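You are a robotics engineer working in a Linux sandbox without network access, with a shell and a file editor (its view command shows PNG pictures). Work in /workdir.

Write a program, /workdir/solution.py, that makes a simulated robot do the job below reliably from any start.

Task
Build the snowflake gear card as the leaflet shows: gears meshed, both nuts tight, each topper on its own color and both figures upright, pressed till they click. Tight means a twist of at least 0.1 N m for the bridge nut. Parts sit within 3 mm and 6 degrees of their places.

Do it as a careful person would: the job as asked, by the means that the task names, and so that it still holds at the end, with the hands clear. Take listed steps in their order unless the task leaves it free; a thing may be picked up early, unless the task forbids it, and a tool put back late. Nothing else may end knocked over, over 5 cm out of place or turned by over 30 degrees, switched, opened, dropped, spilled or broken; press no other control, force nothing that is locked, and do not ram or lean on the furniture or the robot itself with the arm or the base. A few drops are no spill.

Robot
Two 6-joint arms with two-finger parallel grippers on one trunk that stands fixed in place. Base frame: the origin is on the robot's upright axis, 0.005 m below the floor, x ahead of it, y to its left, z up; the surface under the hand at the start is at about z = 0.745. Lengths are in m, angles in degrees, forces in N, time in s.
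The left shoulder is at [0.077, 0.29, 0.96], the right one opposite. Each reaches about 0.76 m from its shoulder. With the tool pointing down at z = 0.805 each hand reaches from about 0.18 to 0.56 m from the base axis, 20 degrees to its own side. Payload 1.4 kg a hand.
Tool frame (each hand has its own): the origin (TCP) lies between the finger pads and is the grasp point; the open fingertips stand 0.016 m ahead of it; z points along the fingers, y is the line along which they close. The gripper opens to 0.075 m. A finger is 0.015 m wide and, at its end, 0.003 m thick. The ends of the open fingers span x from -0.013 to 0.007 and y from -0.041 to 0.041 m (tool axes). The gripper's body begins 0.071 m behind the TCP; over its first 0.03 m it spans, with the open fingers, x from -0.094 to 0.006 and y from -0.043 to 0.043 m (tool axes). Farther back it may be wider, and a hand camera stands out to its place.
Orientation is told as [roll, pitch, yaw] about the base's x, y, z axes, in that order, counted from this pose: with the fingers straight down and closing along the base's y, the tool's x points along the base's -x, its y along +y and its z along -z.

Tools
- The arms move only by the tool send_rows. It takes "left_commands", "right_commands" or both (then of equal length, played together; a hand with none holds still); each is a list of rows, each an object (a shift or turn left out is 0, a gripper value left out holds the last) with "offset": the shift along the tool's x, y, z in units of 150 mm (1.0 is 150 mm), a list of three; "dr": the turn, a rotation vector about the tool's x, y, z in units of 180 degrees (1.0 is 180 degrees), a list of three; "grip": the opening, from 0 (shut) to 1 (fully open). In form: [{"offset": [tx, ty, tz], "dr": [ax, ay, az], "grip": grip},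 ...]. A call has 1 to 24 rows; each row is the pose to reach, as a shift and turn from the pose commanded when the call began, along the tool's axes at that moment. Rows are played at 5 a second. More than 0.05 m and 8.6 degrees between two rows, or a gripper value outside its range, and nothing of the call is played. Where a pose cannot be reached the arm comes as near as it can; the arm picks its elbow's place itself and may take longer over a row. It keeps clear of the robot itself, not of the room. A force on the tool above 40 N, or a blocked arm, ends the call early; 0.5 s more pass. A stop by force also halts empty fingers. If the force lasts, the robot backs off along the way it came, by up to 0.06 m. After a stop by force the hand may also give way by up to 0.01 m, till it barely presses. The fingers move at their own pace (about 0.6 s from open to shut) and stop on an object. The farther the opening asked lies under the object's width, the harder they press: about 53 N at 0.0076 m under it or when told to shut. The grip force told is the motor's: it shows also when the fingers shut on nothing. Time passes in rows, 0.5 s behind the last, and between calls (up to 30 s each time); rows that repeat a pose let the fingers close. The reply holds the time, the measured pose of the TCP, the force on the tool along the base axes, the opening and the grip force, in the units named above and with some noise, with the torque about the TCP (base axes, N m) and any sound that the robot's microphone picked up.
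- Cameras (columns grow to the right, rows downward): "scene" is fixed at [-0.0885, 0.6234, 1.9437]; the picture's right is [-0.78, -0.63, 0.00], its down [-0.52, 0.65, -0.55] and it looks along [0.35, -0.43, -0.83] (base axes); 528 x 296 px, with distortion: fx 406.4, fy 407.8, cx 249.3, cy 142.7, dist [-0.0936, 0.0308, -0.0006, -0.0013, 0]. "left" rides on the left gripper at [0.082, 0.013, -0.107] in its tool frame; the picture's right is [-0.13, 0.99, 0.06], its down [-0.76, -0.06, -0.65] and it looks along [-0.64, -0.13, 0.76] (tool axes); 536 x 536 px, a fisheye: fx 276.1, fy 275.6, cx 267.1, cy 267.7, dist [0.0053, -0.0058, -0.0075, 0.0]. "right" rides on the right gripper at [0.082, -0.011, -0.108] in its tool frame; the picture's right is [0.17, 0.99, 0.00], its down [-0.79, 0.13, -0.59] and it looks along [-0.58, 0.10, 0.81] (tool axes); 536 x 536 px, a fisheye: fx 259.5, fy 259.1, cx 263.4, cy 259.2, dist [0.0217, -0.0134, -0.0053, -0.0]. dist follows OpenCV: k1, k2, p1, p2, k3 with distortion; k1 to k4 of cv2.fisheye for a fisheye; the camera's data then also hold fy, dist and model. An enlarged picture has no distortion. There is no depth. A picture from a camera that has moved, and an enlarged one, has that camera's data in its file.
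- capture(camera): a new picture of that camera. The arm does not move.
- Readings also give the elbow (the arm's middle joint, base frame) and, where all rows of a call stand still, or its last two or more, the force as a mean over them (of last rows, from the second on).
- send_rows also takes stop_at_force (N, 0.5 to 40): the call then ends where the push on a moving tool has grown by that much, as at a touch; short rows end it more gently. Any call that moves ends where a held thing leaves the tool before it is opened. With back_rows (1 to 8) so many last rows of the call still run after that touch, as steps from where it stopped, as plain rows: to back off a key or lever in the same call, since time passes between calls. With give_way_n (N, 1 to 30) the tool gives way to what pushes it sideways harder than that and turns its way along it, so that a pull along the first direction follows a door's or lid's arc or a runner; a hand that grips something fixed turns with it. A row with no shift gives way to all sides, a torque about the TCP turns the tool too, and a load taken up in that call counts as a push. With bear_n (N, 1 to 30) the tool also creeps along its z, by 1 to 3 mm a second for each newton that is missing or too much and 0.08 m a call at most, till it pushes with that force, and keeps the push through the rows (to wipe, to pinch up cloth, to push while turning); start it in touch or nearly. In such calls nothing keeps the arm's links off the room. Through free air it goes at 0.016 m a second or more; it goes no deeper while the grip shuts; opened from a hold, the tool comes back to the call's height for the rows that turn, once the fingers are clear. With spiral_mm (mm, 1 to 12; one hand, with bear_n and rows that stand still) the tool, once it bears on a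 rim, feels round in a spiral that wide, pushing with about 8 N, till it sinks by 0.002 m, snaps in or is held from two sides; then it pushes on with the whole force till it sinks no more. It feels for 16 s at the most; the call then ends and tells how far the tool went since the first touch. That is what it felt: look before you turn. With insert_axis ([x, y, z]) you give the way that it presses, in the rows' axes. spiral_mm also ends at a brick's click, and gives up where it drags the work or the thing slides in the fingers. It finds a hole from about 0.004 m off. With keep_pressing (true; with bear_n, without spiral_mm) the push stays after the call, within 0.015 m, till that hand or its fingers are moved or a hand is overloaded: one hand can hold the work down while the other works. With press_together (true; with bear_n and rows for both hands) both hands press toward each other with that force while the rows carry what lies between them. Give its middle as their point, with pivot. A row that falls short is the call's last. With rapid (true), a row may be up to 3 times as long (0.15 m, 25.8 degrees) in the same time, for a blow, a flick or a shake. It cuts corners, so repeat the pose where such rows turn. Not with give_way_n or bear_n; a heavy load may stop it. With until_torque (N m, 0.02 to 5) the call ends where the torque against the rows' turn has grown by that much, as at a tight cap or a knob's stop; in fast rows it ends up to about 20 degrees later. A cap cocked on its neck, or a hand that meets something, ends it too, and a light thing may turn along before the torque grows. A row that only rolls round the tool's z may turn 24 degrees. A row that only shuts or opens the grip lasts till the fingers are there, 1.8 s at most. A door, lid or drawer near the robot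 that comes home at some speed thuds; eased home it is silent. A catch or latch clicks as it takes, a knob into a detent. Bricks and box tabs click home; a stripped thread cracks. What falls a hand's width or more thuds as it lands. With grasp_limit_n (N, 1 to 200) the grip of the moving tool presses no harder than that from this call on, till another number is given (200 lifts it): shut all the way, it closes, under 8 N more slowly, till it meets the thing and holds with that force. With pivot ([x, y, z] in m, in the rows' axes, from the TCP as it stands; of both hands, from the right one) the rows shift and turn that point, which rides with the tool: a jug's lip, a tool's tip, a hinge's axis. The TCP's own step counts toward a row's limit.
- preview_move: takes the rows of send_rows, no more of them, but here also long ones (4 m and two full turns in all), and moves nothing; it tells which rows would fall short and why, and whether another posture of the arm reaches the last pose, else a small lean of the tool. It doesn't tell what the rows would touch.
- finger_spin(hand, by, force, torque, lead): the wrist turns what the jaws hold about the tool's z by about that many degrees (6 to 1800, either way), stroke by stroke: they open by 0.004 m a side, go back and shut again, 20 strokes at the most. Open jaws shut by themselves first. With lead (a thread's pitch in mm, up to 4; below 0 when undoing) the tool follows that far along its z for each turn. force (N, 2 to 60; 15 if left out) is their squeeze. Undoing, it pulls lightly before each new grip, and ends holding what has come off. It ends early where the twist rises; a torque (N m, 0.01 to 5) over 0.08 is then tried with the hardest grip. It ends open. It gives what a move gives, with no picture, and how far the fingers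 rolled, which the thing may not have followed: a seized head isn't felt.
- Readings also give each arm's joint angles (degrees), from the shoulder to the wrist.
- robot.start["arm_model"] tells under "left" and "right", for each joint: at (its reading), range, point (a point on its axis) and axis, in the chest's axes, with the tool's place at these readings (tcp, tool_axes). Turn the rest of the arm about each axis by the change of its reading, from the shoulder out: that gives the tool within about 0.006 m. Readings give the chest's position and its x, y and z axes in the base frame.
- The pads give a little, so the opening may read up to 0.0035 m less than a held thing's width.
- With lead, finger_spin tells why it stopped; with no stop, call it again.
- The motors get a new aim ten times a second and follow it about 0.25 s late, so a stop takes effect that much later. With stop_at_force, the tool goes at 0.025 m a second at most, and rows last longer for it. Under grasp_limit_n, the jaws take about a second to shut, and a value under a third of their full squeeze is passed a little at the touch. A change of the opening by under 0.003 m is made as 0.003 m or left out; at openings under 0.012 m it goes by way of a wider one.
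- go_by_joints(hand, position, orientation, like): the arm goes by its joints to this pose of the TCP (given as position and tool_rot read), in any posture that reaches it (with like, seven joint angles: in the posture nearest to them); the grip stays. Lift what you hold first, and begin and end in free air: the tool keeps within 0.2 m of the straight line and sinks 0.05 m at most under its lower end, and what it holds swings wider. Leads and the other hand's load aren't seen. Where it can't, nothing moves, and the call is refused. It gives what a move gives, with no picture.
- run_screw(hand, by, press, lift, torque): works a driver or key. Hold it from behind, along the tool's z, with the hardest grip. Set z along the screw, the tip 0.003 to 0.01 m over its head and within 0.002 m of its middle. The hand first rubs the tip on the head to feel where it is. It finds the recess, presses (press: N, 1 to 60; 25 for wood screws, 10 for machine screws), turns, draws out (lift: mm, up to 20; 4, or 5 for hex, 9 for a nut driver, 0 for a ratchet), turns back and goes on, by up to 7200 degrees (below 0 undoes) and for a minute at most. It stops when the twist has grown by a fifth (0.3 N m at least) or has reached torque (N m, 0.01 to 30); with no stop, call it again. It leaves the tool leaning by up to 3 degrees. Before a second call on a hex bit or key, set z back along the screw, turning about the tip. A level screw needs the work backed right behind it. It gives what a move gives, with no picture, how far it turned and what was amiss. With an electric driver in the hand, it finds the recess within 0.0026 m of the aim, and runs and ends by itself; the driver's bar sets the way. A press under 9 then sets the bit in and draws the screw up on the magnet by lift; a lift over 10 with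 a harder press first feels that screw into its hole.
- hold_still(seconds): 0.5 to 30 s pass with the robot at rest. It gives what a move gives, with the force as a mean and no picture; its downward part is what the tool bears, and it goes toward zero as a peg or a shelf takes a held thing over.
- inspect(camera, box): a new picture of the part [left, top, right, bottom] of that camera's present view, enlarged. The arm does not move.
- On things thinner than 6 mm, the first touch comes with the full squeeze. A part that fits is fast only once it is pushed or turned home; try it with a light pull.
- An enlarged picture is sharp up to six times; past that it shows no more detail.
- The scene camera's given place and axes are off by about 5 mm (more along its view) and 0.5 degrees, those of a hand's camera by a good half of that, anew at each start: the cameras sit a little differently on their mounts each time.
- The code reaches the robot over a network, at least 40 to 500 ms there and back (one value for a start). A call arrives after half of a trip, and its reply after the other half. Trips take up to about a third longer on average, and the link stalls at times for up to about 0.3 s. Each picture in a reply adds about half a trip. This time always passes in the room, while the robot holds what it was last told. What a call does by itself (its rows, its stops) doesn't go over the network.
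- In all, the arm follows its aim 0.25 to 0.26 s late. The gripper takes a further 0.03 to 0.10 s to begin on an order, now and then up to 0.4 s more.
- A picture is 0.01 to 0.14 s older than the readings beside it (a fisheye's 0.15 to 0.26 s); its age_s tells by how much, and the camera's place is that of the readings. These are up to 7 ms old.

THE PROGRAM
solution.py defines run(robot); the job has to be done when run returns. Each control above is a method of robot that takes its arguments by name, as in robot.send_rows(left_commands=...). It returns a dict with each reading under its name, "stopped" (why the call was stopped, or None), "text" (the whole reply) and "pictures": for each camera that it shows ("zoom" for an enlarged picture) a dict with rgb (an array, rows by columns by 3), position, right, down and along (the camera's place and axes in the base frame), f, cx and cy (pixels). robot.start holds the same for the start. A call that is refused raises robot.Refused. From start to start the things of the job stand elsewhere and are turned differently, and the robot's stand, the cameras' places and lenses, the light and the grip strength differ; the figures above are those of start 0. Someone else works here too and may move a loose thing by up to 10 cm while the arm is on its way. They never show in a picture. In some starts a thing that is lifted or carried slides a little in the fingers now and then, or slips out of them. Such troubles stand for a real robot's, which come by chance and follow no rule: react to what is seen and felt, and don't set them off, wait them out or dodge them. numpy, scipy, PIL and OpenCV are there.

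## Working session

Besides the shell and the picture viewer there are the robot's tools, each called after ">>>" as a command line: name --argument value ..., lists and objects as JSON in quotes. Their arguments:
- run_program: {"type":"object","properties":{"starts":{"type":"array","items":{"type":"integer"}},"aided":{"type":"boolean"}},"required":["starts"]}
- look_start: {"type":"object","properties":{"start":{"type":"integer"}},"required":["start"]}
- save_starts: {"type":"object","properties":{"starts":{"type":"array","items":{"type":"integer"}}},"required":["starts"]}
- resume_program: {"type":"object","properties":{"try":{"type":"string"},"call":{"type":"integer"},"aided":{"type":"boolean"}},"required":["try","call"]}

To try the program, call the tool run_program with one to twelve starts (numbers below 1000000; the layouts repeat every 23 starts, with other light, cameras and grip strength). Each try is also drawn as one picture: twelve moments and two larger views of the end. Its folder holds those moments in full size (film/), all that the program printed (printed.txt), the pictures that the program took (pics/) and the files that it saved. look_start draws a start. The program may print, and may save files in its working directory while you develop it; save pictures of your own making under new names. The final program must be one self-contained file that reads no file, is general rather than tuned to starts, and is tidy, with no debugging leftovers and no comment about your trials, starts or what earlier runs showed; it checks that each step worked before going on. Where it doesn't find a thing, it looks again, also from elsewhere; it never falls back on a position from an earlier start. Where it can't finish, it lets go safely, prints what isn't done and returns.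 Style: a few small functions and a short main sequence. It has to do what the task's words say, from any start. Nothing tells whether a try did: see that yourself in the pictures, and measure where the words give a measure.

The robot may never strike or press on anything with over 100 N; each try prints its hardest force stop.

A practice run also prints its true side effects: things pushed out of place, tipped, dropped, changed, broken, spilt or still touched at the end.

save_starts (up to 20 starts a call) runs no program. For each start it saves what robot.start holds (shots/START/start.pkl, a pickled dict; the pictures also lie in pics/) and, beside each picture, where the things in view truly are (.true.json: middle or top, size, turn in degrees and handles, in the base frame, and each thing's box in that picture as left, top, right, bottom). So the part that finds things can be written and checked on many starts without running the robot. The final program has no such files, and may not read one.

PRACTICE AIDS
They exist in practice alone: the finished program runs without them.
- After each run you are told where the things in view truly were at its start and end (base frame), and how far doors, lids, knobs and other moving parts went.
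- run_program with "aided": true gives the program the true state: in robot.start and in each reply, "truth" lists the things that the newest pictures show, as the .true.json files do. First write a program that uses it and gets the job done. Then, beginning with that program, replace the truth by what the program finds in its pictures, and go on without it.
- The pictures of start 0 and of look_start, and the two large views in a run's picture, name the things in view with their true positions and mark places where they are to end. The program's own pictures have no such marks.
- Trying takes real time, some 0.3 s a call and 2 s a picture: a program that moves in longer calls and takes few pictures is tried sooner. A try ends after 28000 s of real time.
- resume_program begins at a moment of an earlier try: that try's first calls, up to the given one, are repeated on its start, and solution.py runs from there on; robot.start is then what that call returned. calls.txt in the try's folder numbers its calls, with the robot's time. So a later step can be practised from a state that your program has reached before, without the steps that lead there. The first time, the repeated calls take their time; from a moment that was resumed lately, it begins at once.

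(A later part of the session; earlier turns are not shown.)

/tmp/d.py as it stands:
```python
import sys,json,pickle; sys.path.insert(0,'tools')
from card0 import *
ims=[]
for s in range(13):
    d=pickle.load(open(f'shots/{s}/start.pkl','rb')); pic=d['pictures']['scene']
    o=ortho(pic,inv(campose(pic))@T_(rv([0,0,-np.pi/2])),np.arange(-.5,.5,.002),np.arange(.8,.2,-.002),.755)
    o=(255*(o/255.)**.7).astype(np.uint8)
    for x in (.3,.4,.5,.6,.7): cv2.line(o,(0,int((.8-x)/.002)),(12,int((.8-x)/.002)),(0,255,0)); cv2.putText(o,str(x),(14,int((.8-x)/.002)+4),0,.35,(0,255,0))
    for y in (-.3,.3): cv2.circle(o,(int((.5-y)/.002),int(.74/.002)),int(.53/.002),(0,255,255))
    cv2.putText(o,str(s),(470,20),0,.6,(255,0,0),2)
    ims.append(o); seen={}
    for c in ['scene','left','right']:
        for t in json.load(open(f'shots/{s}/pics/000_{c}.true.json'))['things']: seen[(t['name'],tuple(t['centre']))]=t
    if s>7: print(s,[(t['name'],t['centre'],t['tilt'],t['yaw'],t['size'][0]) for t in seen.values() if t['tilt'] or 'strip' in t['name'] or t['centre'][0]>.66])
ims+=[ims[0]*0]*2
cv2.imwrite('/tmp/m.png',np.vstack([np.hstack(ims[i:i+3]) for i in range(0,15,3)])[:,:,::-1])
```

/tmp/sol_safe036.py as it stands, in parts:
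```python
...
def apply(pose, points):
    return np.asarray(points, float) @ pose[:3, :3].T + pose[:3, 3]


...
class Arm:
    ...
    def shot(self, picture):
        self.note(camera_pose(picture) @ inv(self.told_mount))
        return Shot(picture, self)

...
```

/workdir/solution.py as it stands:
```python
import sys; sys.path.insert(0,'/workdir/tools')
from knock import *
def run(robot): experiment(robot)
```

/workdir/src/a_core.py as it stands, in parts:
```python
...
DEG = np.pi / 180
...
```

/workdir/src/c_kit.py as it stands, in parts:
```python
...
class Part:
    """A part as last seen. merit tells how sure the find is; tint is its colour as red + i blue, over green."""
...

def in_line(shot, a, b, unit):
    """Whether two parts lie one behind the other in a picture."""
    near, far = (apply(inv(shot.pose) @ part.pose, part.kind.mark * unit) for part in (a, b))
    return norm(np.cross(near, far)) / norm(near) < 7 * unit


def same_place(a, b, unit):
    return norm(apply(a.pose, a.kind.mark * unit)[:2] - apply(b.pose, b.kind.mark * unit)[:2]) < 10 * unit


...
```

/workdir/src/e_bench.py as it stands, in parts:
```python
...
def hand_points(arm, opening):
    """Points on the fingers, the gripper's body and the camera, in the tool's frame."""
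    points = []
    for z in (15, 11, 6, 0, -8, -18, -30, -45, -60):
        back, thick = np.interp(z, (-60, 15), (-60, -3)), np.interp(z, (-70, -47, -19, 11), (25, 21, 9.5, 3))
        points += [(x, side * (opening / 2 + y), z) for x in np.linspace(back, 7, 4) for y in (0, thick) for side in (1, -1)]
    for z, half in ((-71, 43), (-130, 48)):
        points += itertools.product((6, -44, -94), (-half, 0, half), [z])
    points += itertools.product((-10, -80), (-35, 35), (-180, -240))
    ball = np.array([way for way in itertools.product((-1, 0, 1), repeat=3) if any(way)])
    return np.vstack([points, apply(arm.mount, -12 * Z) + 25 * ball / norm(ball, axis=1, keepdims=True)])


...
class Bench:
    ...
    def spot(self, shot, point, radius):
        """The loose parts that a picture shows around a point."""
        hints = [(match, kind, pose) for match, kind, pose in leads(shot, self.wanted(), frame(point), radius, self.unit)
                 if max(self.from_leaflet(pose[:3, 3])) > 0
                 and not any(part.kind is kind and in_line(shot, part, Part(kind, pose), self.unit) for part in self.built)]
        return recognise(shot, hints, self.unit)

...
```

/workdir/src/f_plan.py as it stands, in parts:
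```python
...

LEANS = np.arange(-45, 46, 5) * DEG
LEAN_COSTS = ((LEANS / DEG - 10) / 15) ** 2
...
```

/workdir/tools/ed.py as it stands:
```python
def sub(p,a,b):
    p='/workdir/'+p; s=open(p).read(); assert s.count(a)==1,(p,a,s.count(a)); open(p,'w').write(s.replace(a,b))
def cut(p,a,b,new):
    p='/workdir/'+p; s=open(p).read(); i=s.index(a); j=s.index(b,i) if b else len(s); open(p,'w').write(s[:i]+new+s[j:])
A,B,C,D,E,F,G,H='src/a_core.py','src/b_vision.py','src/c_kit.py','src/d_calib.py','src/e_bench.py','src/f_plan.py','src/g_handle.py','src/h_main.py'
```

View /tmp/m.png

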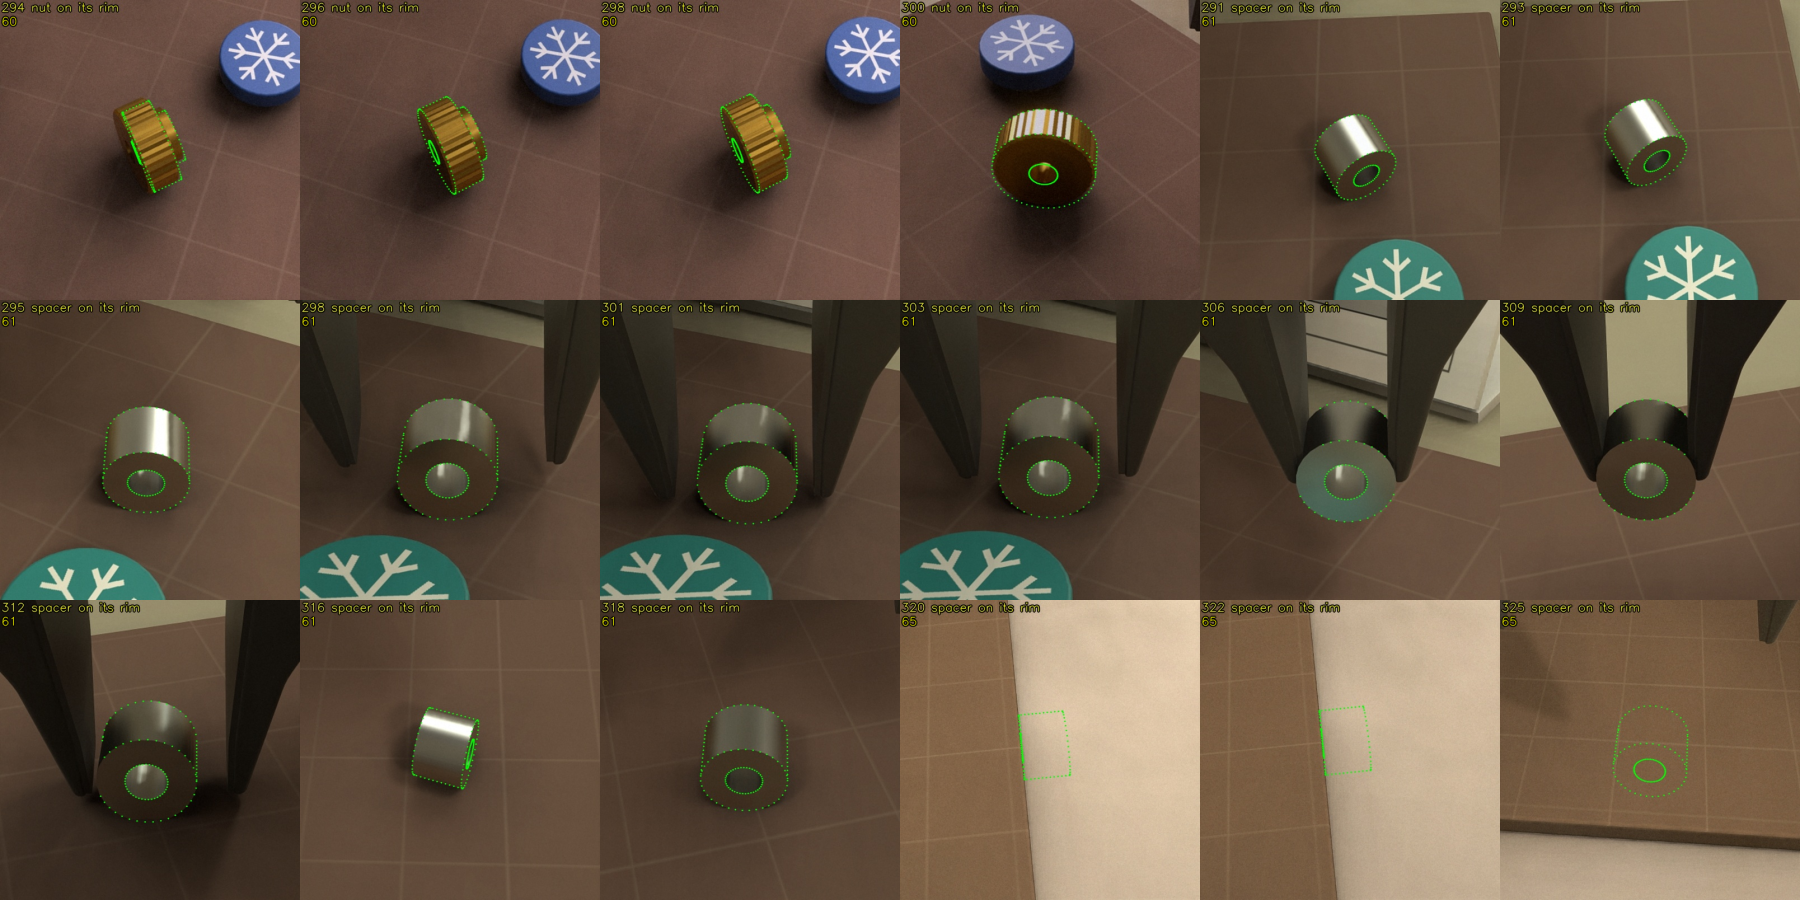

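```bash
cd /workdir; cp -r src /tmp/src_bak6; diff -r /tmp/src_bak5 src | grep -E '^(<|diff|[0-9])' | cut -c1-170
```

```text
diff -r /tmp/src_bak5/b_vision.py src/b_vision.py
114c114
<         low, high = ((level - points[:, 2]) / np.maximum(ray[:, 2], 1e-6) for level in (foot, top))
197,198c197,198
< def matches(field, edges, span):
<     """How well edges on a plane match an edge field at each cell, and at which angle within the span."""
200d199
<     angles = span * np.linspace(-.5, .5, int(span * norm(edges[:, :2], axis=1).mean() / 1.3) + 1, endpoint=False)
202,204c201,203
<         spots, along = ((edges[:, n] + 1j * edges[:, n + 1]) * np.exp(1j * angle) for n in (0, 3))
<         pattern = np.zeros_like(field)
<         np.add.at(pattern, (spots.imag.round().astype(int), spots.real.round().astype(int)), along ** 2 / len(edges))
diff -r /tmp/src_bak5/c_kit.py src/c_kit.py
31c31,32
<     slide: the heights over its seat at which it meets its pin, and down to which it slides freely.
34c35
<     def __init__(self, name, edges, posts=(), *, mark=(0, 0, 0), period=2 * np.pi, bars=(), solids, holds=(), slide=(), count=1):
37c38
<         self.solids, self.holds, self.slide, self.count = solids, np.array(holds), np.array(slide), count
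41a43,70
98a128,156
110a169,170
189c249
<     field = edge_field(shot, plane, unit, half)
191c251,253
<         score, angle = matches(field, kind.pattern, kind.period)
197a260,265
201a270,274
212,214c285,286
<         if part.merit > max(0, 1 - match) / 4 and (kind not in GEARS or part.off_colour(kind.name.split()[0]) < .8):
<             parts.append(part)
<         else:
215a288,289
diff -r /tmp/src_bak5/e_bench.py src/e_bench.py
162c162
<                  and not any(part.kind is kind and same_place(part, Part(kind, pose), self.unit) for part in self.built)]
164a165,174
176c186
<     """Looks the table over, piece by piece."""
183c193
<                     bench.overlook(arm, point, 300, turn)
191a202
diff -r /tmp/src_bak5/f_plan.py src/f_plan.py
17,18c17,18
<     for (x, y, z, heading, _, cost), (lean, lean_cost), (rise, roll) in itertools.product(kind.holds, zip(LEANS, LEAN_COSTS), EVASIONS):
<         contact = min(2 + lean / DEG / 8, 7)
37c37,38
<     cost[usable] = np.where((air > .5) & (room > -3) & in_sight, posture + limits + crowding, np.inf)
69c70
<                       for turn in (HEADINGS[u // 30 % 2::2] if part.kind.period > np.pi else [0])]
91a93,103
diff -r /tmp/src_bak5/g_handle.py src/g_handle.py
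9c9
<     """Corrects a part's pose by a close look. Tells whether it was there."""
24c24
<         return False
26c26
<     return True
62c62
<         step = 5 * DEG if kind in (SPACER, NUT, TOPPER) else kind.period
87a88,95
89,94c97,103
<     """Looks at a loose part. If it is no longer there, forgets it and looks around that place."""
<     if not track(bench, arm, part):
<         bench.loose.remove(part)
<         point = np.r_[apply(part.pose, part.kind.mark * bench.unit)[:2], bench.card[2, 3] + 2]
<         bench.overlook(arm, point, 300)
<         bench.learn(bench.spot(arm.zoom(point, 120), point, 150))
98c107,108
< def examine(bench, part):
103c113,117
<     sight(bench, arm, part)
164a179,200
166c202,206
<     """A loose part of a kind and colour, near a goal. If none is known: looks again, also under the strip."""
168,169c208,210
<         if parts := [part for part in bench.loose if part.kind is kind and part.doubt(colour) < .15]:
<             parts.sort(key=lambda part: part.off_colour(colour) if colour else -part.merit)
175c216,218
<         survey(bench, turn * DEG)
```

```bash
cd /workdir; cat tools/dev.py tools/final.py tools/surv.py tools/tr.sh /tmp/sol_full.py
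```

```text
import sys,pickle,glob,types,cv2,time,traceback,numpy as np
cv2.setNumThreads(1)
np.set_printoptions(suppress=True,linewidth=220,precision=2)
def source(): return ''.join(open(f).read() for f in sorted(glob.glob('/workdir/src/[a-z]_*.py'))).rstrip()+'\n'
def load(path=None):
    if path is None:
        import os; path='/tmp/lib_%d.py'%os.getpid(); open(path,'w').write(source())
    m=types.ModuleType('lib'); sys.modules['lib']=m; m.LOG=m.SHOW=m.TRACK=m.TRACE=lambda *a,**k:None; exec(compile(open(path).read(),path,'exec'),m.__dict__); return m
def pack(r):
    r=dict(r)
    if r.get('pictures'): r['pictures']={k:dict(p,rgb=cv2.imencode('.png',p['rgb'],[cv2.IMWRITE_PNG_COMPRESSION,1])[1].tobytes()) for k,p in r['pictures'].items()}
    return r
def unpack(r):
    r=dict(r)
    if r.get('pictures'): r['pictures']={k:dict(p,rgb=cv2.imdecode(np.frombuffer(p['rgb'],np.uint8),1)) for k,p in r['pictures'].items()}
    return r
class Rec:
    def __init__(s,robot):
        s.robot=robot; s.start=robot.start; s.Refused=robot.Refused; s.f=open('rec.pkl','wb'); s.n=0; s.tag=None; s.t=0; s.t0=time.time()
        pickle.dump(('start',{},pack(robot.start),None),s.f); s.out=open('log.txt','w')
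    def log(s,*a): print('%d|%.0f'%(s.n,s.t),*a,file=s.out,flush=True)
    def __getattr__(s,name):
        def call(**kw):
            s.n+=1
            if time.time()-s.t0>10000: s.log('TIME CAP'); raise SystemExit
            try: r=getattr(s.robot,name)(**kw)
            except s.Refused as e:
                pickle.dump((name,kw,{'refused':str(e)},s.tag),s.f); s.log('REFUSED',name,e); raise
            s.t=r.get('time_s',s.t)
            pickle.dump((name,kw,pack(r),s.tag),s.f); s.f.flush()
            if name not in('preview_move','capture','inspect'):
                for l in r['text'].split('\n'):
                    if not l.startswith(('left_','right_','time_s','chest','left joints allow','right joints allow')): s.log('TEXT',l)
            return r
        return call
def records(run):
    f=open(f'/workdir/runs/{run}/rec.pkl','rb')
    while 1:
        try: yield pickle.load(f)
        except (EOFError,pickle.UnpicklingError): return
class Fake:
    class Refused(Exception): pass
    def __init__(s,start): s.start=unpack(start)
def shots(L,run,want=lambda tag:True):
    """yield (n, tag, arm, shot or None, reply)"""
    it=records(run); robot=Fake(next(it)[2]); arms={h:L.Arm(robot,h) for h in('left','right')}
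    for n,(name,kw,r,tag) in enumerate(it,1):
        h=kw.get('camera') or kw.get('hand') or ('left' if 'left_commands' in kw else 'right')
        if h not in arms: continue
        a=arms[h]
        if h+'_position' in r: a.read(r)
        if r.get('pictures') and want(tag): yield n,tag,a,a.shot(list(unpack(r)['pictures'].values())[0]),r
def draw(L,shot,shape,pose,unit,img=None,s=2,col=(0,255,0),mask=True):
    if img is None: img=cv2.resize(shot.rgb,None,fx=s,fy=s,interpolation=cv2.INTER_CUBIC)
    S=shape.seen_from(np.linalg.inv(pose)[:3,3]/unit); px=shot.project(L.apply(pose,S[:,:3]*unit))
    for p in px[shot.shows(L.apply(pose,S[:,:3]*unit))|(not mask)]: cv2.circle(img,tuple(int(v) for v in np.clip((p+.5)*s-.5,-1e4,1e4)*8),6,col,-1,cv2.LINE_AA,3)
    return img
def sheet(ims,cols,path='/tmp/m.png',size=None):
    ims=[np.clip(i,0,255).astype(np.uint8) for i in ims]
    if size: ims=[cv2.resize(i,(size,int(size*i.shape[0]/i.shape[1])),interpolation=cv2.INTER_AREA) for i in ims]
    h=max(i.shape[0] for i in ims); w=max(i.shape[1] for i in ims); M=np.zeros((h*((len(ims)+cols-1)//cols),w*cols,3),np.uint8)
    for k,i in enumerate(ims): M[k//cols*h:k//cols*h+i.shape[0],k%cols*w:k%cols*w+i.shape[1]]=i if i.ndim==3 else i[...,None]
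    cv2.imwrite(path,M[...,::-1])
def text(img,t,y=14,sc=.5):
    img=np.ascontiguousarray(img); cv2.putText(img,str(t),(2,y),0,sc,(0,0,0),3,cv2.LINE_AA); cv2.putText(img,str(t),(2,y),0,sc,(255,255,0),1,cv2.LINE_AA); return img
def calshots(L,run,want):
    cal=pickle.load(open(f'/workdir/runs/{run}/cal.pkl','rb')); out=[]
    for n,tag,a,shot,r in shots(L,run,want):
        setcal(a,cal); out.append((tag,shot,r.get('truth')))
    return cal,out
def setcal(a,cal):
    for k,v in zip(('errors','mount','drift','fade'),cal['arms'][a.name]): setattr(a,k,v)
def getcal(arms): return {a.name:(a.errors,a.mount,a.drift,a.fade) for a in arms}
def truth(st):
    import json; out=[]
    ls=[json.load(open(f)) for f in glob.glob(f'/workdir/shots/{st}/pics/*.true.json')]
    ls+=[r.get('truth') or [] for _,_,r,_ in records(f'014_start{st}')]
    for l in ls:
        if isinstance(l,dict): l=l.get('things') or l.get('truth') or []
        for t in l:
            if 'centre' in t and not any(o['name']==t['name'] and np.linalg.norm(np.subtract(o['centre'],t['centre']))<.004 for o in out): out.append(t)
    return out
def kindname(n): return next((k for k in('topper','spacer','nut','strip','mug') if k in n),'gingerbread man' if 'ginger' in n else n)
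def bench(L,st,robot=None):
    fs=sorted(glob.glob(f'/workdir/runs/0[3-9]*_start{st}/state_*.pkl'),key=lambda f:(-int(f.split('/')[3][:3]),int(f.split('_')[-1][:-4])))
    if fs and st!=12: return undump(L,fs[0])[0]
    run=f'014_start{st}'; cal=pickle.load(open(f'/workdir/runs/{run}/cal.pkl','rb'))
    B=L.Bench(robot or Fake(next(records(run))[2])); B.card=cal['card']; B.unit=cal['unit']
    for a in B.arms: setcal(a,cal)
    B.board,B.leaflet,P=pickle.load(open(f'/workdir/runs/{run}/map.pkl','rb')); K={k.name:k for k in L.KINDS+sum(getattr(L,"FALLEN",{}).values(),[])}
    for n,pose,m,t in P:
        p=L.Part(K[n],pose@L.frame(L.X*2.6*B.unit*(n=='mug'))); p.merit,p.tint=m,t; B.loose.append(p)
    return B
def setup(robot):
    import os
    L=load(); R=Rec(robot); L.LOG=R.log; os.makedirs('show',exist_ok=True); R.st=int(os.getcwd().split('start')[-1].split('_')[0]); R.unit=None
    def SHOW(shot,kind,T):
        im=draw(L,shot,kind,T,R.B.unit,s=1)[::-1,::-1]; cv2.imwrite('show/%04d.jpg'%R.n,text(im,f'{R.n} {kind.name}',20,.7)[...,::-1])
    L.SHOW=SHOW
    return L,R
def save_state(R,B,extra=None):
    P=lambda p:(p.kind.name,{k:v for k,v in p.__dict__.items() if k!='kind'})
    pickle.dump(dict(st=R.st,n=R.n,card=B.card,loose=[P(p) for p in B.loose],built=[(P(p),s) for p,s in B.built.items()],working=B.arms.index(B.working),extra=extra,
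        arms=[{k:getattr(a,k) for k in('q','aim','slack','width')} for a in B.arms]),open('state_%d.pkl'%R.n,'wb')); R.log('STATE',R.n)
def load_state(L,R,path):
    S=pickle.load(open(path,'rb')); B=bench(L,S['st']); R.start=B.robot.start; B.robot=R; R.n=S['n']; K={k.name:k for k in L.KINDS+sum(getattr(L,"FALLEN",{}).values(),[])}
    def P(x): p=L.Part(K[x[0]],None); p.__dict__.update(x[1]); return p
    for a,d in zip(B.arms,S['arms']): a.robot=R; a.__dict__.update(d)
    B.card=S['card']; B.loose=[P(x) for x in S['loose']]; B.built={P(x):s for x,s in S['built']}; B.working=B.arms[S['working']]; R.B=B
    return B,S['extra']
def pics(L,st,run,first=0):
    """calibrated shots of a (resumed) run by call number"""
    B=bench(L,st); arms={a.name:a for a in B.arms}; out={}; it=records(run); next(it)
    for n,(name,kw,r,tag) in enumerate(it,first+1):
        h=kw.get('camera') or kw.get('hand') or ('left' if 'left_commands' in kw else 'right')
        if h not in arms: continue
        if h+'_position' in r: arms[h].read(r)
        if r.get('pictures'): out[n]=arms[h].shot(list(unpack(r)['pictures'].values())[0]); out[n].truth=r.get('truth')
    return B,out

# ---- full runs
def dump(R,B,step):
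    P=lambda p:(p.kind.name,{k:v for k,v in p.__dict__.items() if k!='kind'})
    pickle.dump(dict(st=R.st,n=R.n,step=step,start=pack(B.robot.start),bench={k:v for k,v in B.__dict__.items() if k not in('robot','arms','working','loose','built','load')},loose=[P(p) for p in B.loose],built=[(P(p),s) for p,s in B.built.items()],
        working=B.working and B.working.name,arms=[{k:v for k,v in a.__dict__.items() if k not in('robot','partner')} for a in B.arms]),open('state_%d.pkl'%R.n,'wb'))
def undump(L,path,R=None):
    S=pickle.load(open(path,'rb')); F=Fake(S['start']); B=L.Bench(F); K={k.name:k for k in L.KINDS+sum(getattr(L,"FALLEN",{}).values(),[])}
    if R: R.start=F.start; R.n=S['n']; R.B=B; B.robot=R
    def P(x): p=L.Part(K[x[0]],None); p.__dict__.update(x[1]); return p
    for a,d in zip(B.arms,S['arms']): a.robot=B.robot; a.__dict__.update(d)
    B.__dict__.update(S['bench']); B.loose=[P(x) for x in S['loose']]; B.built={P(x):s for x,s in S['built']}; B.working=next((a for a in B.arms if a.name==S['working']),None)
    return B,S['step']
def full(robot,state=None,upto=None,patch=None):
    L,R=setup(robot); L.TRACE=lambda:' < '.join('%s:%d'%(f.name,f.lineno) for f in traceback.extract_tb(sys.exc_info()[2])[::-1])+' '+str(sys.exc_info()[1])
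    open('lib.py','w').write(source()); tf=open('follow.pkl','wb'); cur={}
    def TRACK(arm,path=None,lead=None):
        if path is not None: cur.update(q0=arm.q,aim0=arm.aim,path=np.array(path),lead=lead)
        else: pickle.dump(dict(cur,n=R.n,arm=arm.name,q=arm.q,aim=arm.aim,by=[f.name for f in traceback.extract_stack()[-5:-2]]),tf); tf.flush()
    L.TRACK=TRACK; steps=L.leaflet_steps(); first=0; persist=L.persist
    if state:
        B,first=undump(L,state,R); L.calibrate=lambda b:None; survey=L.survey
        def skip(b): L.survey=survey
        L.survey=skip
    else: R.B=B=L.Bench(R)
    L.Bench=lambda r:B; L.leaflet_steps=lambda:steps[first:upto]; k=[first]
    def P(bench,tries,step,*a):
        if step is not L.calibrate: dump(R,B,k[0]); R.log('=== STEP',k[0],steps[k[0]][0],'cpu %.0f'%time.process_time()); k[0]+=1
        return persist(bench,tries,step,*a)
    L.persist=P
    if patch: patch(L,R,B)
    try: L.run(R)
    except SystemExit: print('time cap')
    except Exception: R.log(traceback.format_exc()); print(traceback.format_exc()[-600:])
    R.log('END')
def replay(L,run,ns=None,first=0):
    """yield (n, bench at the step's start with the arms of call n, shot)"""
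    states={int(f.split('_')[-1][:-4]):f for f in glob.glob(f'/workdir/runs/{run}/state_*.pkl')}; B=None; it=records(run); next(it)
    if first: B,_=undump(L,states[first])
    for n,(name,kw,r,tag) in enumerate(it,first+1):
        if B:
            for a in B.arms:
                if a.name+'_position' in r: a.read(r)
            if r.get('pictures') and (ns is None or n in ns):
                s=next(a for a in B.arms if a.name==kw['camera']).shot(list(unpack(r)['pictures'].values())[0]); s.truth=r.get('truth'); yield n,B,s
        if n in states: B,_=undump(L,states[n])
        if ns is not None and n>max(ns,default=0): return
def loglines(run): return [(int(l.split('|')[0]),l.split(' ',1)[1].strip()) for l in open(f'/workdir/runs/{run}/log.txt') if l[0].isdigit() and ' ' in l]
import sys,re; sys.path.insert(0,'/workdir/tools')
from dev import source
s=''.join(l for l in source().splitlines(True) if not re.match(r'\s*(LOG|SHOW|TRACK)\(',l))
assert not re.search(r'LOG|SHOW\(|TRACK\(|TRACE',s)
compile(s,'x','exec'); open(sys.argv[1] if len(sys.argv)>1 else '/workdir/solution.py','w').write(s); print(s.count('\n'),'lines')
"""survey regression on recorded runs"""
import sys,re; sys.path.insert(0,'/workdir/tools')
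from dev import *
L=load(); from lib import *
def views(run):
    f=min(glob.glob(f'/workdir/runs/{run}/state_*.pkl'),key=lambda f:int(f.split('_')[-1][:-4])); B,_=undump(L,f); last=int(f.split('_')[-1][:-4]); V=[]
    for n,(name,kw,r,tag) in enumerate(records(run)):
        if n>last: break
        for a in B.arms:
            if a.name+'_position' in r: a.read(r)
        if name=='inspect':
            s=next(a for a in B.arms if a.name==kw['camera']).shot(unpack(r)['pictures']['zoom']); cam=s.pose; ray=cam[:3,:3]@np.r_[(np.array(s.rgb.shape[1::-1])/2-s.centre)/s.focal,1]; V.append((s,cam[:3,3]+ray*(B.card[2,3]+2-cam[2,3])/ray[2]))
    return B,V
if __name__=='__main__':
  for run in sorted(glob.glob(f'runs/{sys.argv[1]}')):
    run=run[5:]; B,V=views(run); old=B.loose; B.loose=[]; t=time.time(); B.learn(sorted((p for v in V for p in B.spot(*v,135)),key=lambda p:-p.merit))
    same=lambda p,Q:any(q.kind is p.kind and same_place(p,q,B.unit) for q in Q)
    print(run,'%.0fs'%(time.time()-t),len(old),'lost',[p.kind.name for p in old if not same(p,B.loose)],'extra',[(p.kind.name,round(p.merit,2),p.pose[:3,3].round()) for p in B.loose if not same(p,old)],'weak',[(p.kind.name,round(float(p.merit),2)) for p in B.loose if p.merit<.12],
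      'colour',len({p.colour for p in B.loose})-1,min((round(float(np.diff(sorted(map(p.off_colour,COLOURS)))[0]),2),p.colour) for p in B.loose if p.colour),flush=True)
#!/bin/bash
# troubles of a batch
for r in $(ls -d /workdir/runs/$1_start* | sort -V); do echo "## $(basename $r) $(stat -c %y $r/log.txt | cut -c12-16)"; awk '/=== STEP/{s=$4" "$5" "$6" "$7} /TROUBLE|Traceback|REFUSED|Error|TEXT (stopped|heard)/ && !/torque grew|heard: snap$/{print "["s"]",$0}' $r/log.txt | sed -E 's/ < persist:[0-9]+//; s/:[0-9]+//g; s/; the commanded pose is now the measured one//; s/ cpu\]/]/' | cut -c1-${W:-170} | head -${N:-6}; done
import sys; sys.path.insert(0,'/workdir/tools')
from dev import *
def run(robot): full(robot)
```

```bash
cd /workdir; ls /tmp/src_bak6 /tmp/src_bak5; diff -rq src /tmp/src_bak6; cat tools/mock.py | head -80
```

```text
/tmp/src_bak5:
a_core.py
b_vision.py
c_kit.py
d_calib.py
e_bench.py
f_plan.py
g_handle.py
h_main.py

/tmp/src_bak6:
a_core.py
b_vision.py
c_kit.py
d_calib.py
e_bench.py
f_plan.py
g_handle.py
h_main.py
"""kinematic stand-in for the robot: only catches Python errors and counts rows"""
import sys; sys.path.insert(0,'/workdir/tools')
from dev import *
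L=load(); from lib import *
def go(st,fail=0,extra=None):
    B=bench(L,st); F=B.robot; A={a.name:a for a in B.arms}; cmd={h:a.chain(a.aim,False) for h,a in A.items()}; q={h:a.q for h,a in A.items()}; w={h:.075 for h in A}; S=dict(t=0,n=0,h=7.,tw=0); rng=np.random.default_rng(st); out=[]
    def reply(stop=None):
        r=dict(text='heard: snap' if any(np.any(a.strain) for a in B.arms) else '',stopped=stop); S['n']+=1; S['t']+=.9
        for h,a in A.items():
            T=a.chain(q[h],False); r.update({h+'_position':T[:3,3]/1000,h+'_tool_rot':Rotation.from_matrix((T@frame(turn=Y*np.pi))[:3,:3]).as_euler('xyz',degrees=True),h+'_gripper_width':max(w[h],S.get("w",11)/1000),h+'_torque':[0,0,S['tw']]})
        return r
    def send_rows(until_torque=None,rapid=False,**kw):
        for h,a in A.items():
            o=cmd[h]
            for row in kw.get(h+'_commands',[])[:5 if until_torque and S['h']<1 else 99]:
                T=o@frame(np.multiply(row['offset'],150),np.multiply(row['dr'],np.pi)); d=inv(cmd[h])@T; k=3 if rapid else 1; assert norm(d[:3,3])<50*k and norm(rotvec(d))<8.6*DEG*k
                cmd[h]=T; aim=a.joints(T)+L.SAG; q[h]=np.clip(q[h],aim-L.FRICTION,aim+L.FRICTION); w[h]=row.get('grip',w[h]/.075)*.075; S['t']+=.2
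        if until_torque and S['h']<1: S['tw']=.4; return reply('the torque grew')
        return reply('a held thing left' if rng.random()<fail/10 else None)
    def go_by_joints(hand,position,orientation): cmd[hand]=A[hand].read_pose({hand+'_position':position,hand+'_tool_rot':orientation}); q[hand]=A[hand].joints(cmd[hand]); return reply()
    F.send_rows,F.go_by_joints=send_rows,go_by_joints
    def nh(load):
        if S['tw']: S['tw'],S['h']=0,7.; return .5
        S['h']-=.5; return S['h']
    all_=list(B.loose)
    def bg(*a): r=best_grip(*a); S['w']=r[3]-1.7; return r
    L.best_grip=bg
    def sv(b,turn=0): b.loose=[p for p in all_ if p not in b.built]; return []
    L.track=lambda *a,**k:rng.random()>=fail; B.spot=lambda *a:[]; L.Arm.zoom=lambda *a:None; L.face_down=lambda *a:False; B.see_card=lambda arm:rng.random()>=fail/3; L.nut_height=nh; L.calibrate=lambda b:[a.resync(a.solve(parking_pose(a))) for a in b.arms]; L.survey=sv; keep=L.Bench; L.Bench=lambda r:B
    L.TRACE=lambda:str(sys.exc_info()[1]); L.LOG=lambda *a:a[0]=='TROUBLE' and out.append(a[2][:24])
    try: (extra(L,B,all_) if extra else L.run(F))
    finally: L.Bench=keep
    print(st,S,out)
for s in sys.argv[2:]*(__name__=='__main__'): go(int(s),float(sys.argv[1]))
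```

```bash
cd /workdir; cp /tmp/src_bak5/* src/; cat > /tmp/e1.py <<'E'
import sys; sys.path.insert(0,'/workdir/tools')
from ed import *
sub(C,'''def same_place(a, b, unit):''','''def in_line(shot, a, b, unit):
    """Whether two parts lie one behind the other in a picture."""
    near, far = (apply(inv(shot.pose) @ part.pose, part.kind.mark * unit) for part in (a, b))
    return norm(np.cross(near, far)) / norm(near) < 7 * unit


def same_place(a, b, unit):''')
sub(E,'same_place(part, Part(kind, pose), self.unit) for part in self.built','in_line(shot, part, Part(kind, pose), self.unit) for part in self.built')
sub(F,'LEANS = np.arange(-45, 46, 5) * DEG','LEANS = np.arange(-30, 46, 5) * DEG')
E
python /tmp/e1.py; sed -n 85,105p src/g_handle.py; sed -n 163,178p src/g_handle.py; (time python tools/surv.py '034_start*') 2>&1 | cut -c1-200
```

```text
    return np.hypot(x, y) < 6 and z < part.kind.slide.mean() * bench.unit


def sight(bench, arm, part):
    """Looks at a loose part. If it is no longer there, forgets it and looks around that place."""
    if not track(bench, arm, part):
        bench.loose.remove(part)
        point = np.r_[apply(part.pose, part.kind.mark * bench.unit)[:2], bench.card[2, 3] + 2]
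        bench.overlook(arm, point, 300)
        bench.learn(bench.spot(arm.zoom(point, 120), point, 150))
        raise Trouble("the part is not where it was")


def examine(bench, part):
    arm = bench.nearest_arm(part.pose[:3, 3])
    bench.overlook(arm, part.pose[:3, 3], 210, lean=10 * DEG, ahead=15 * DEG)
    if Part(CARD, bench.card).gap(part.pose[:3, 3], bench.unit) < 40:
        bench.see_card(arm)
    sight(bench, arm, part)




def seek(bench, kind, colour, goal):
    """A loose part of a kind and colour, near a goal. If none is known: looks again, also under the strip."""
    for turn in (50, -50, 0, None):
        if parts := [part for part in bench.loose if part.kind is kind and part.doubt(colour) < .15]:
            parts.sort(key=lambda part: part.off_colour(colour) if colour else -part.merit)
            return min(parts[:1 if colour else bench.lacking(kind)], key=lambda part: norm((part.pose - goal)[:3, 3]))
        if turn is None:
            raise LookupError(f"the {kind.name} is nowhere to be seen")
        for strip in [part for part in bench.loose if part.kind is STRIP and not turn]:
            set_aside(bench, strip)
        survey(bench, turn * DEG)


def clear_the_way(bench, part, seat):
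034_start11 15s 18 lost [] extra [] weak [] colour 6 (0.4, 'pink')
034_start13 15s 19 lost [] extra [] weak [] colour 6 (0.24, 'pink')
034_start14 18s 19 lost [] extra [] weak [] colour 6 (0.39, 'red')
034_start15 18s 19 lost [] extra [] weak [('spacer', 0.08)] colour 6 (0.32, 'pink')
034_start16 20s 19 lost [] extra [] weak [] colour 6 (0.33, 'green')
034_start17 14s 18 lost [] extra [] weak [('nut', 0.11)] colour 6 (0.31, 'pink')
034_start18 14s 19 lost [] extra [] weak [('nut', 0.1)] colour 6 (0.14, 'pink')
034_start19 16s 19 lost [] extra [] weak [] colour 6 (0.43, 'red')
034_start20 14s 19 lost [] extra [] weak [] colour 6 (0.29, 'pink')
034_start21 14s 19 lost [] extra [] weak [] colour 6 (0.3, 'pink')
034_start22 17s 19 lost [] extra [] weak [] colour 6 (0.21, 'pink')
034_start30 17s 18 lost [] extra [] weak [('spacer', 0.1)] colour 6 (0.36, 'pink')

real	3m14.643s
user	3m12.919s
sys	0m1.041s
```

```bash
cd /workdir; tools/tr.sh 034; tools/tr.sh 036; ls runs | sed 's/_start.*//' | uniq -c | tail -12
```

```text
## 034_start11 23:54
## 034_start13 23:38
[19 gingerbread man] 722|1386 TEXT stopped in row 1 (right hand): the force on the tool passed its limit at 40 N (the readings are from after the stop)
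[19 gingerbread man] 725|1388 TROUBLE 0 take < fetch < fit_part the fingers missed the part
[19 gingerbread man] 739|1423 TROUBLE 1 sight < examine < clear_the_way < fit_part the part is not where it was
## 034_start14 23:51
## 034_start15 23:44
## 034_start16 23:50
## 034_start17 23:53
[20 mug cpu 96] 879|1467 TROUBLE 0 look < slide_on < fit_part the part is not in the hand as it should be
[20 mug cpu 96] 926|1553 TROUBLE 1 look < slide_on < fit_part the part is not in the hand as it should be
[20 mug cpu 96] 983|1657 TROUBLE 2 look < slide_on < fit_part the part is not in the hand as it should be
[20 mug cpu 96] 1032|1747 TROUBLE 3 look < slide_on < fit_part the part is not in the hand as it should be
## 034_start18 23:52
## 034_start19 23:55
[19 gingerbread man] 845|1526 TROUBLE 0 sight < take < relay < clear_the_way < fit_part the part is not where it was
## 034_start20 23:41
[3 blue gear] 176|326 TROUBLE 0 sight < take < fetch < fit_part < fit_gear the part is not where it was
[8 bridge strip] 320|582 TROUBLE 0 take < fetch < fit_part the fingers missed the part
## 034_start21 23:38
## 034_start22 23:42
## 034_start30 23:54
[17 green topper] 790|1331 TROUBLE 0 sight < take < fetch < fit_part the part is not where it was
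## 036_start48 
## 036_start59 
      1 026
      1 027
      1 028
      1 029
      1 030
      1 031
     12 032
     12 033
     12 034
     12 035
      2 036
     12 037stat: cannot statx '/workdir/runs/036_start48/log.txt': No such file or directory
awk: fatal: cannot open file `/workdir/runs/036_start48/log.txt' for reading: No such file or directory
stat: cannot statx '/workdir/runs/036_start59/log.txt': No such file or directory
awk: fatal: cannot open file `/workdir/runs/036_start59/log.txt' for reading: No such file or directory
```

```bash
cd /workdir; cat > /tmp/e2.py <<'E'
import sys; sys.path.insert(0,'/workdir/tools')
from ed import *
sub(E,'''    points += itertools.product((-10, -80), (-35, 35), (-180, -240))
''','''    points += [*itertools.product([-97], range(-42, 43, 14), [-66]), *itertools.product((-10, -80), (-35, 35), (-180, -240))]
''')
E
python /tmp/e2.py; (time python tools/mock.py 0.03 11 13) 2>&1 | cut -c1-300; cp /tmp/sol_full.py solution.py
```

```text
Stopped: the gingerbread man is nowhere to be seen. Not done: gingerbread man, mug.
11 {'t': 1144.2000000000746, 'n': 456, 'h': 7.0, 'tw': 0, 'w': np.float64(24.25518667738466)} ['a held thing left', 'the part is not in the h']
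The card is built.
13 {'t': 1444.1000000001277, 'n': 575, 'h': 7.0, 'tw': 0, 'w': np.float64(43.076884313625)} ['the part has moved', 'the part is not where it', 'a held thing left', 'the part is not where it', 'the part is not in the h', 'the part is not in the h', 'the part is not in the h', 'the part is not in the 

real	1m50.188s
user	2m50.758s
sys	0m0.544s
```

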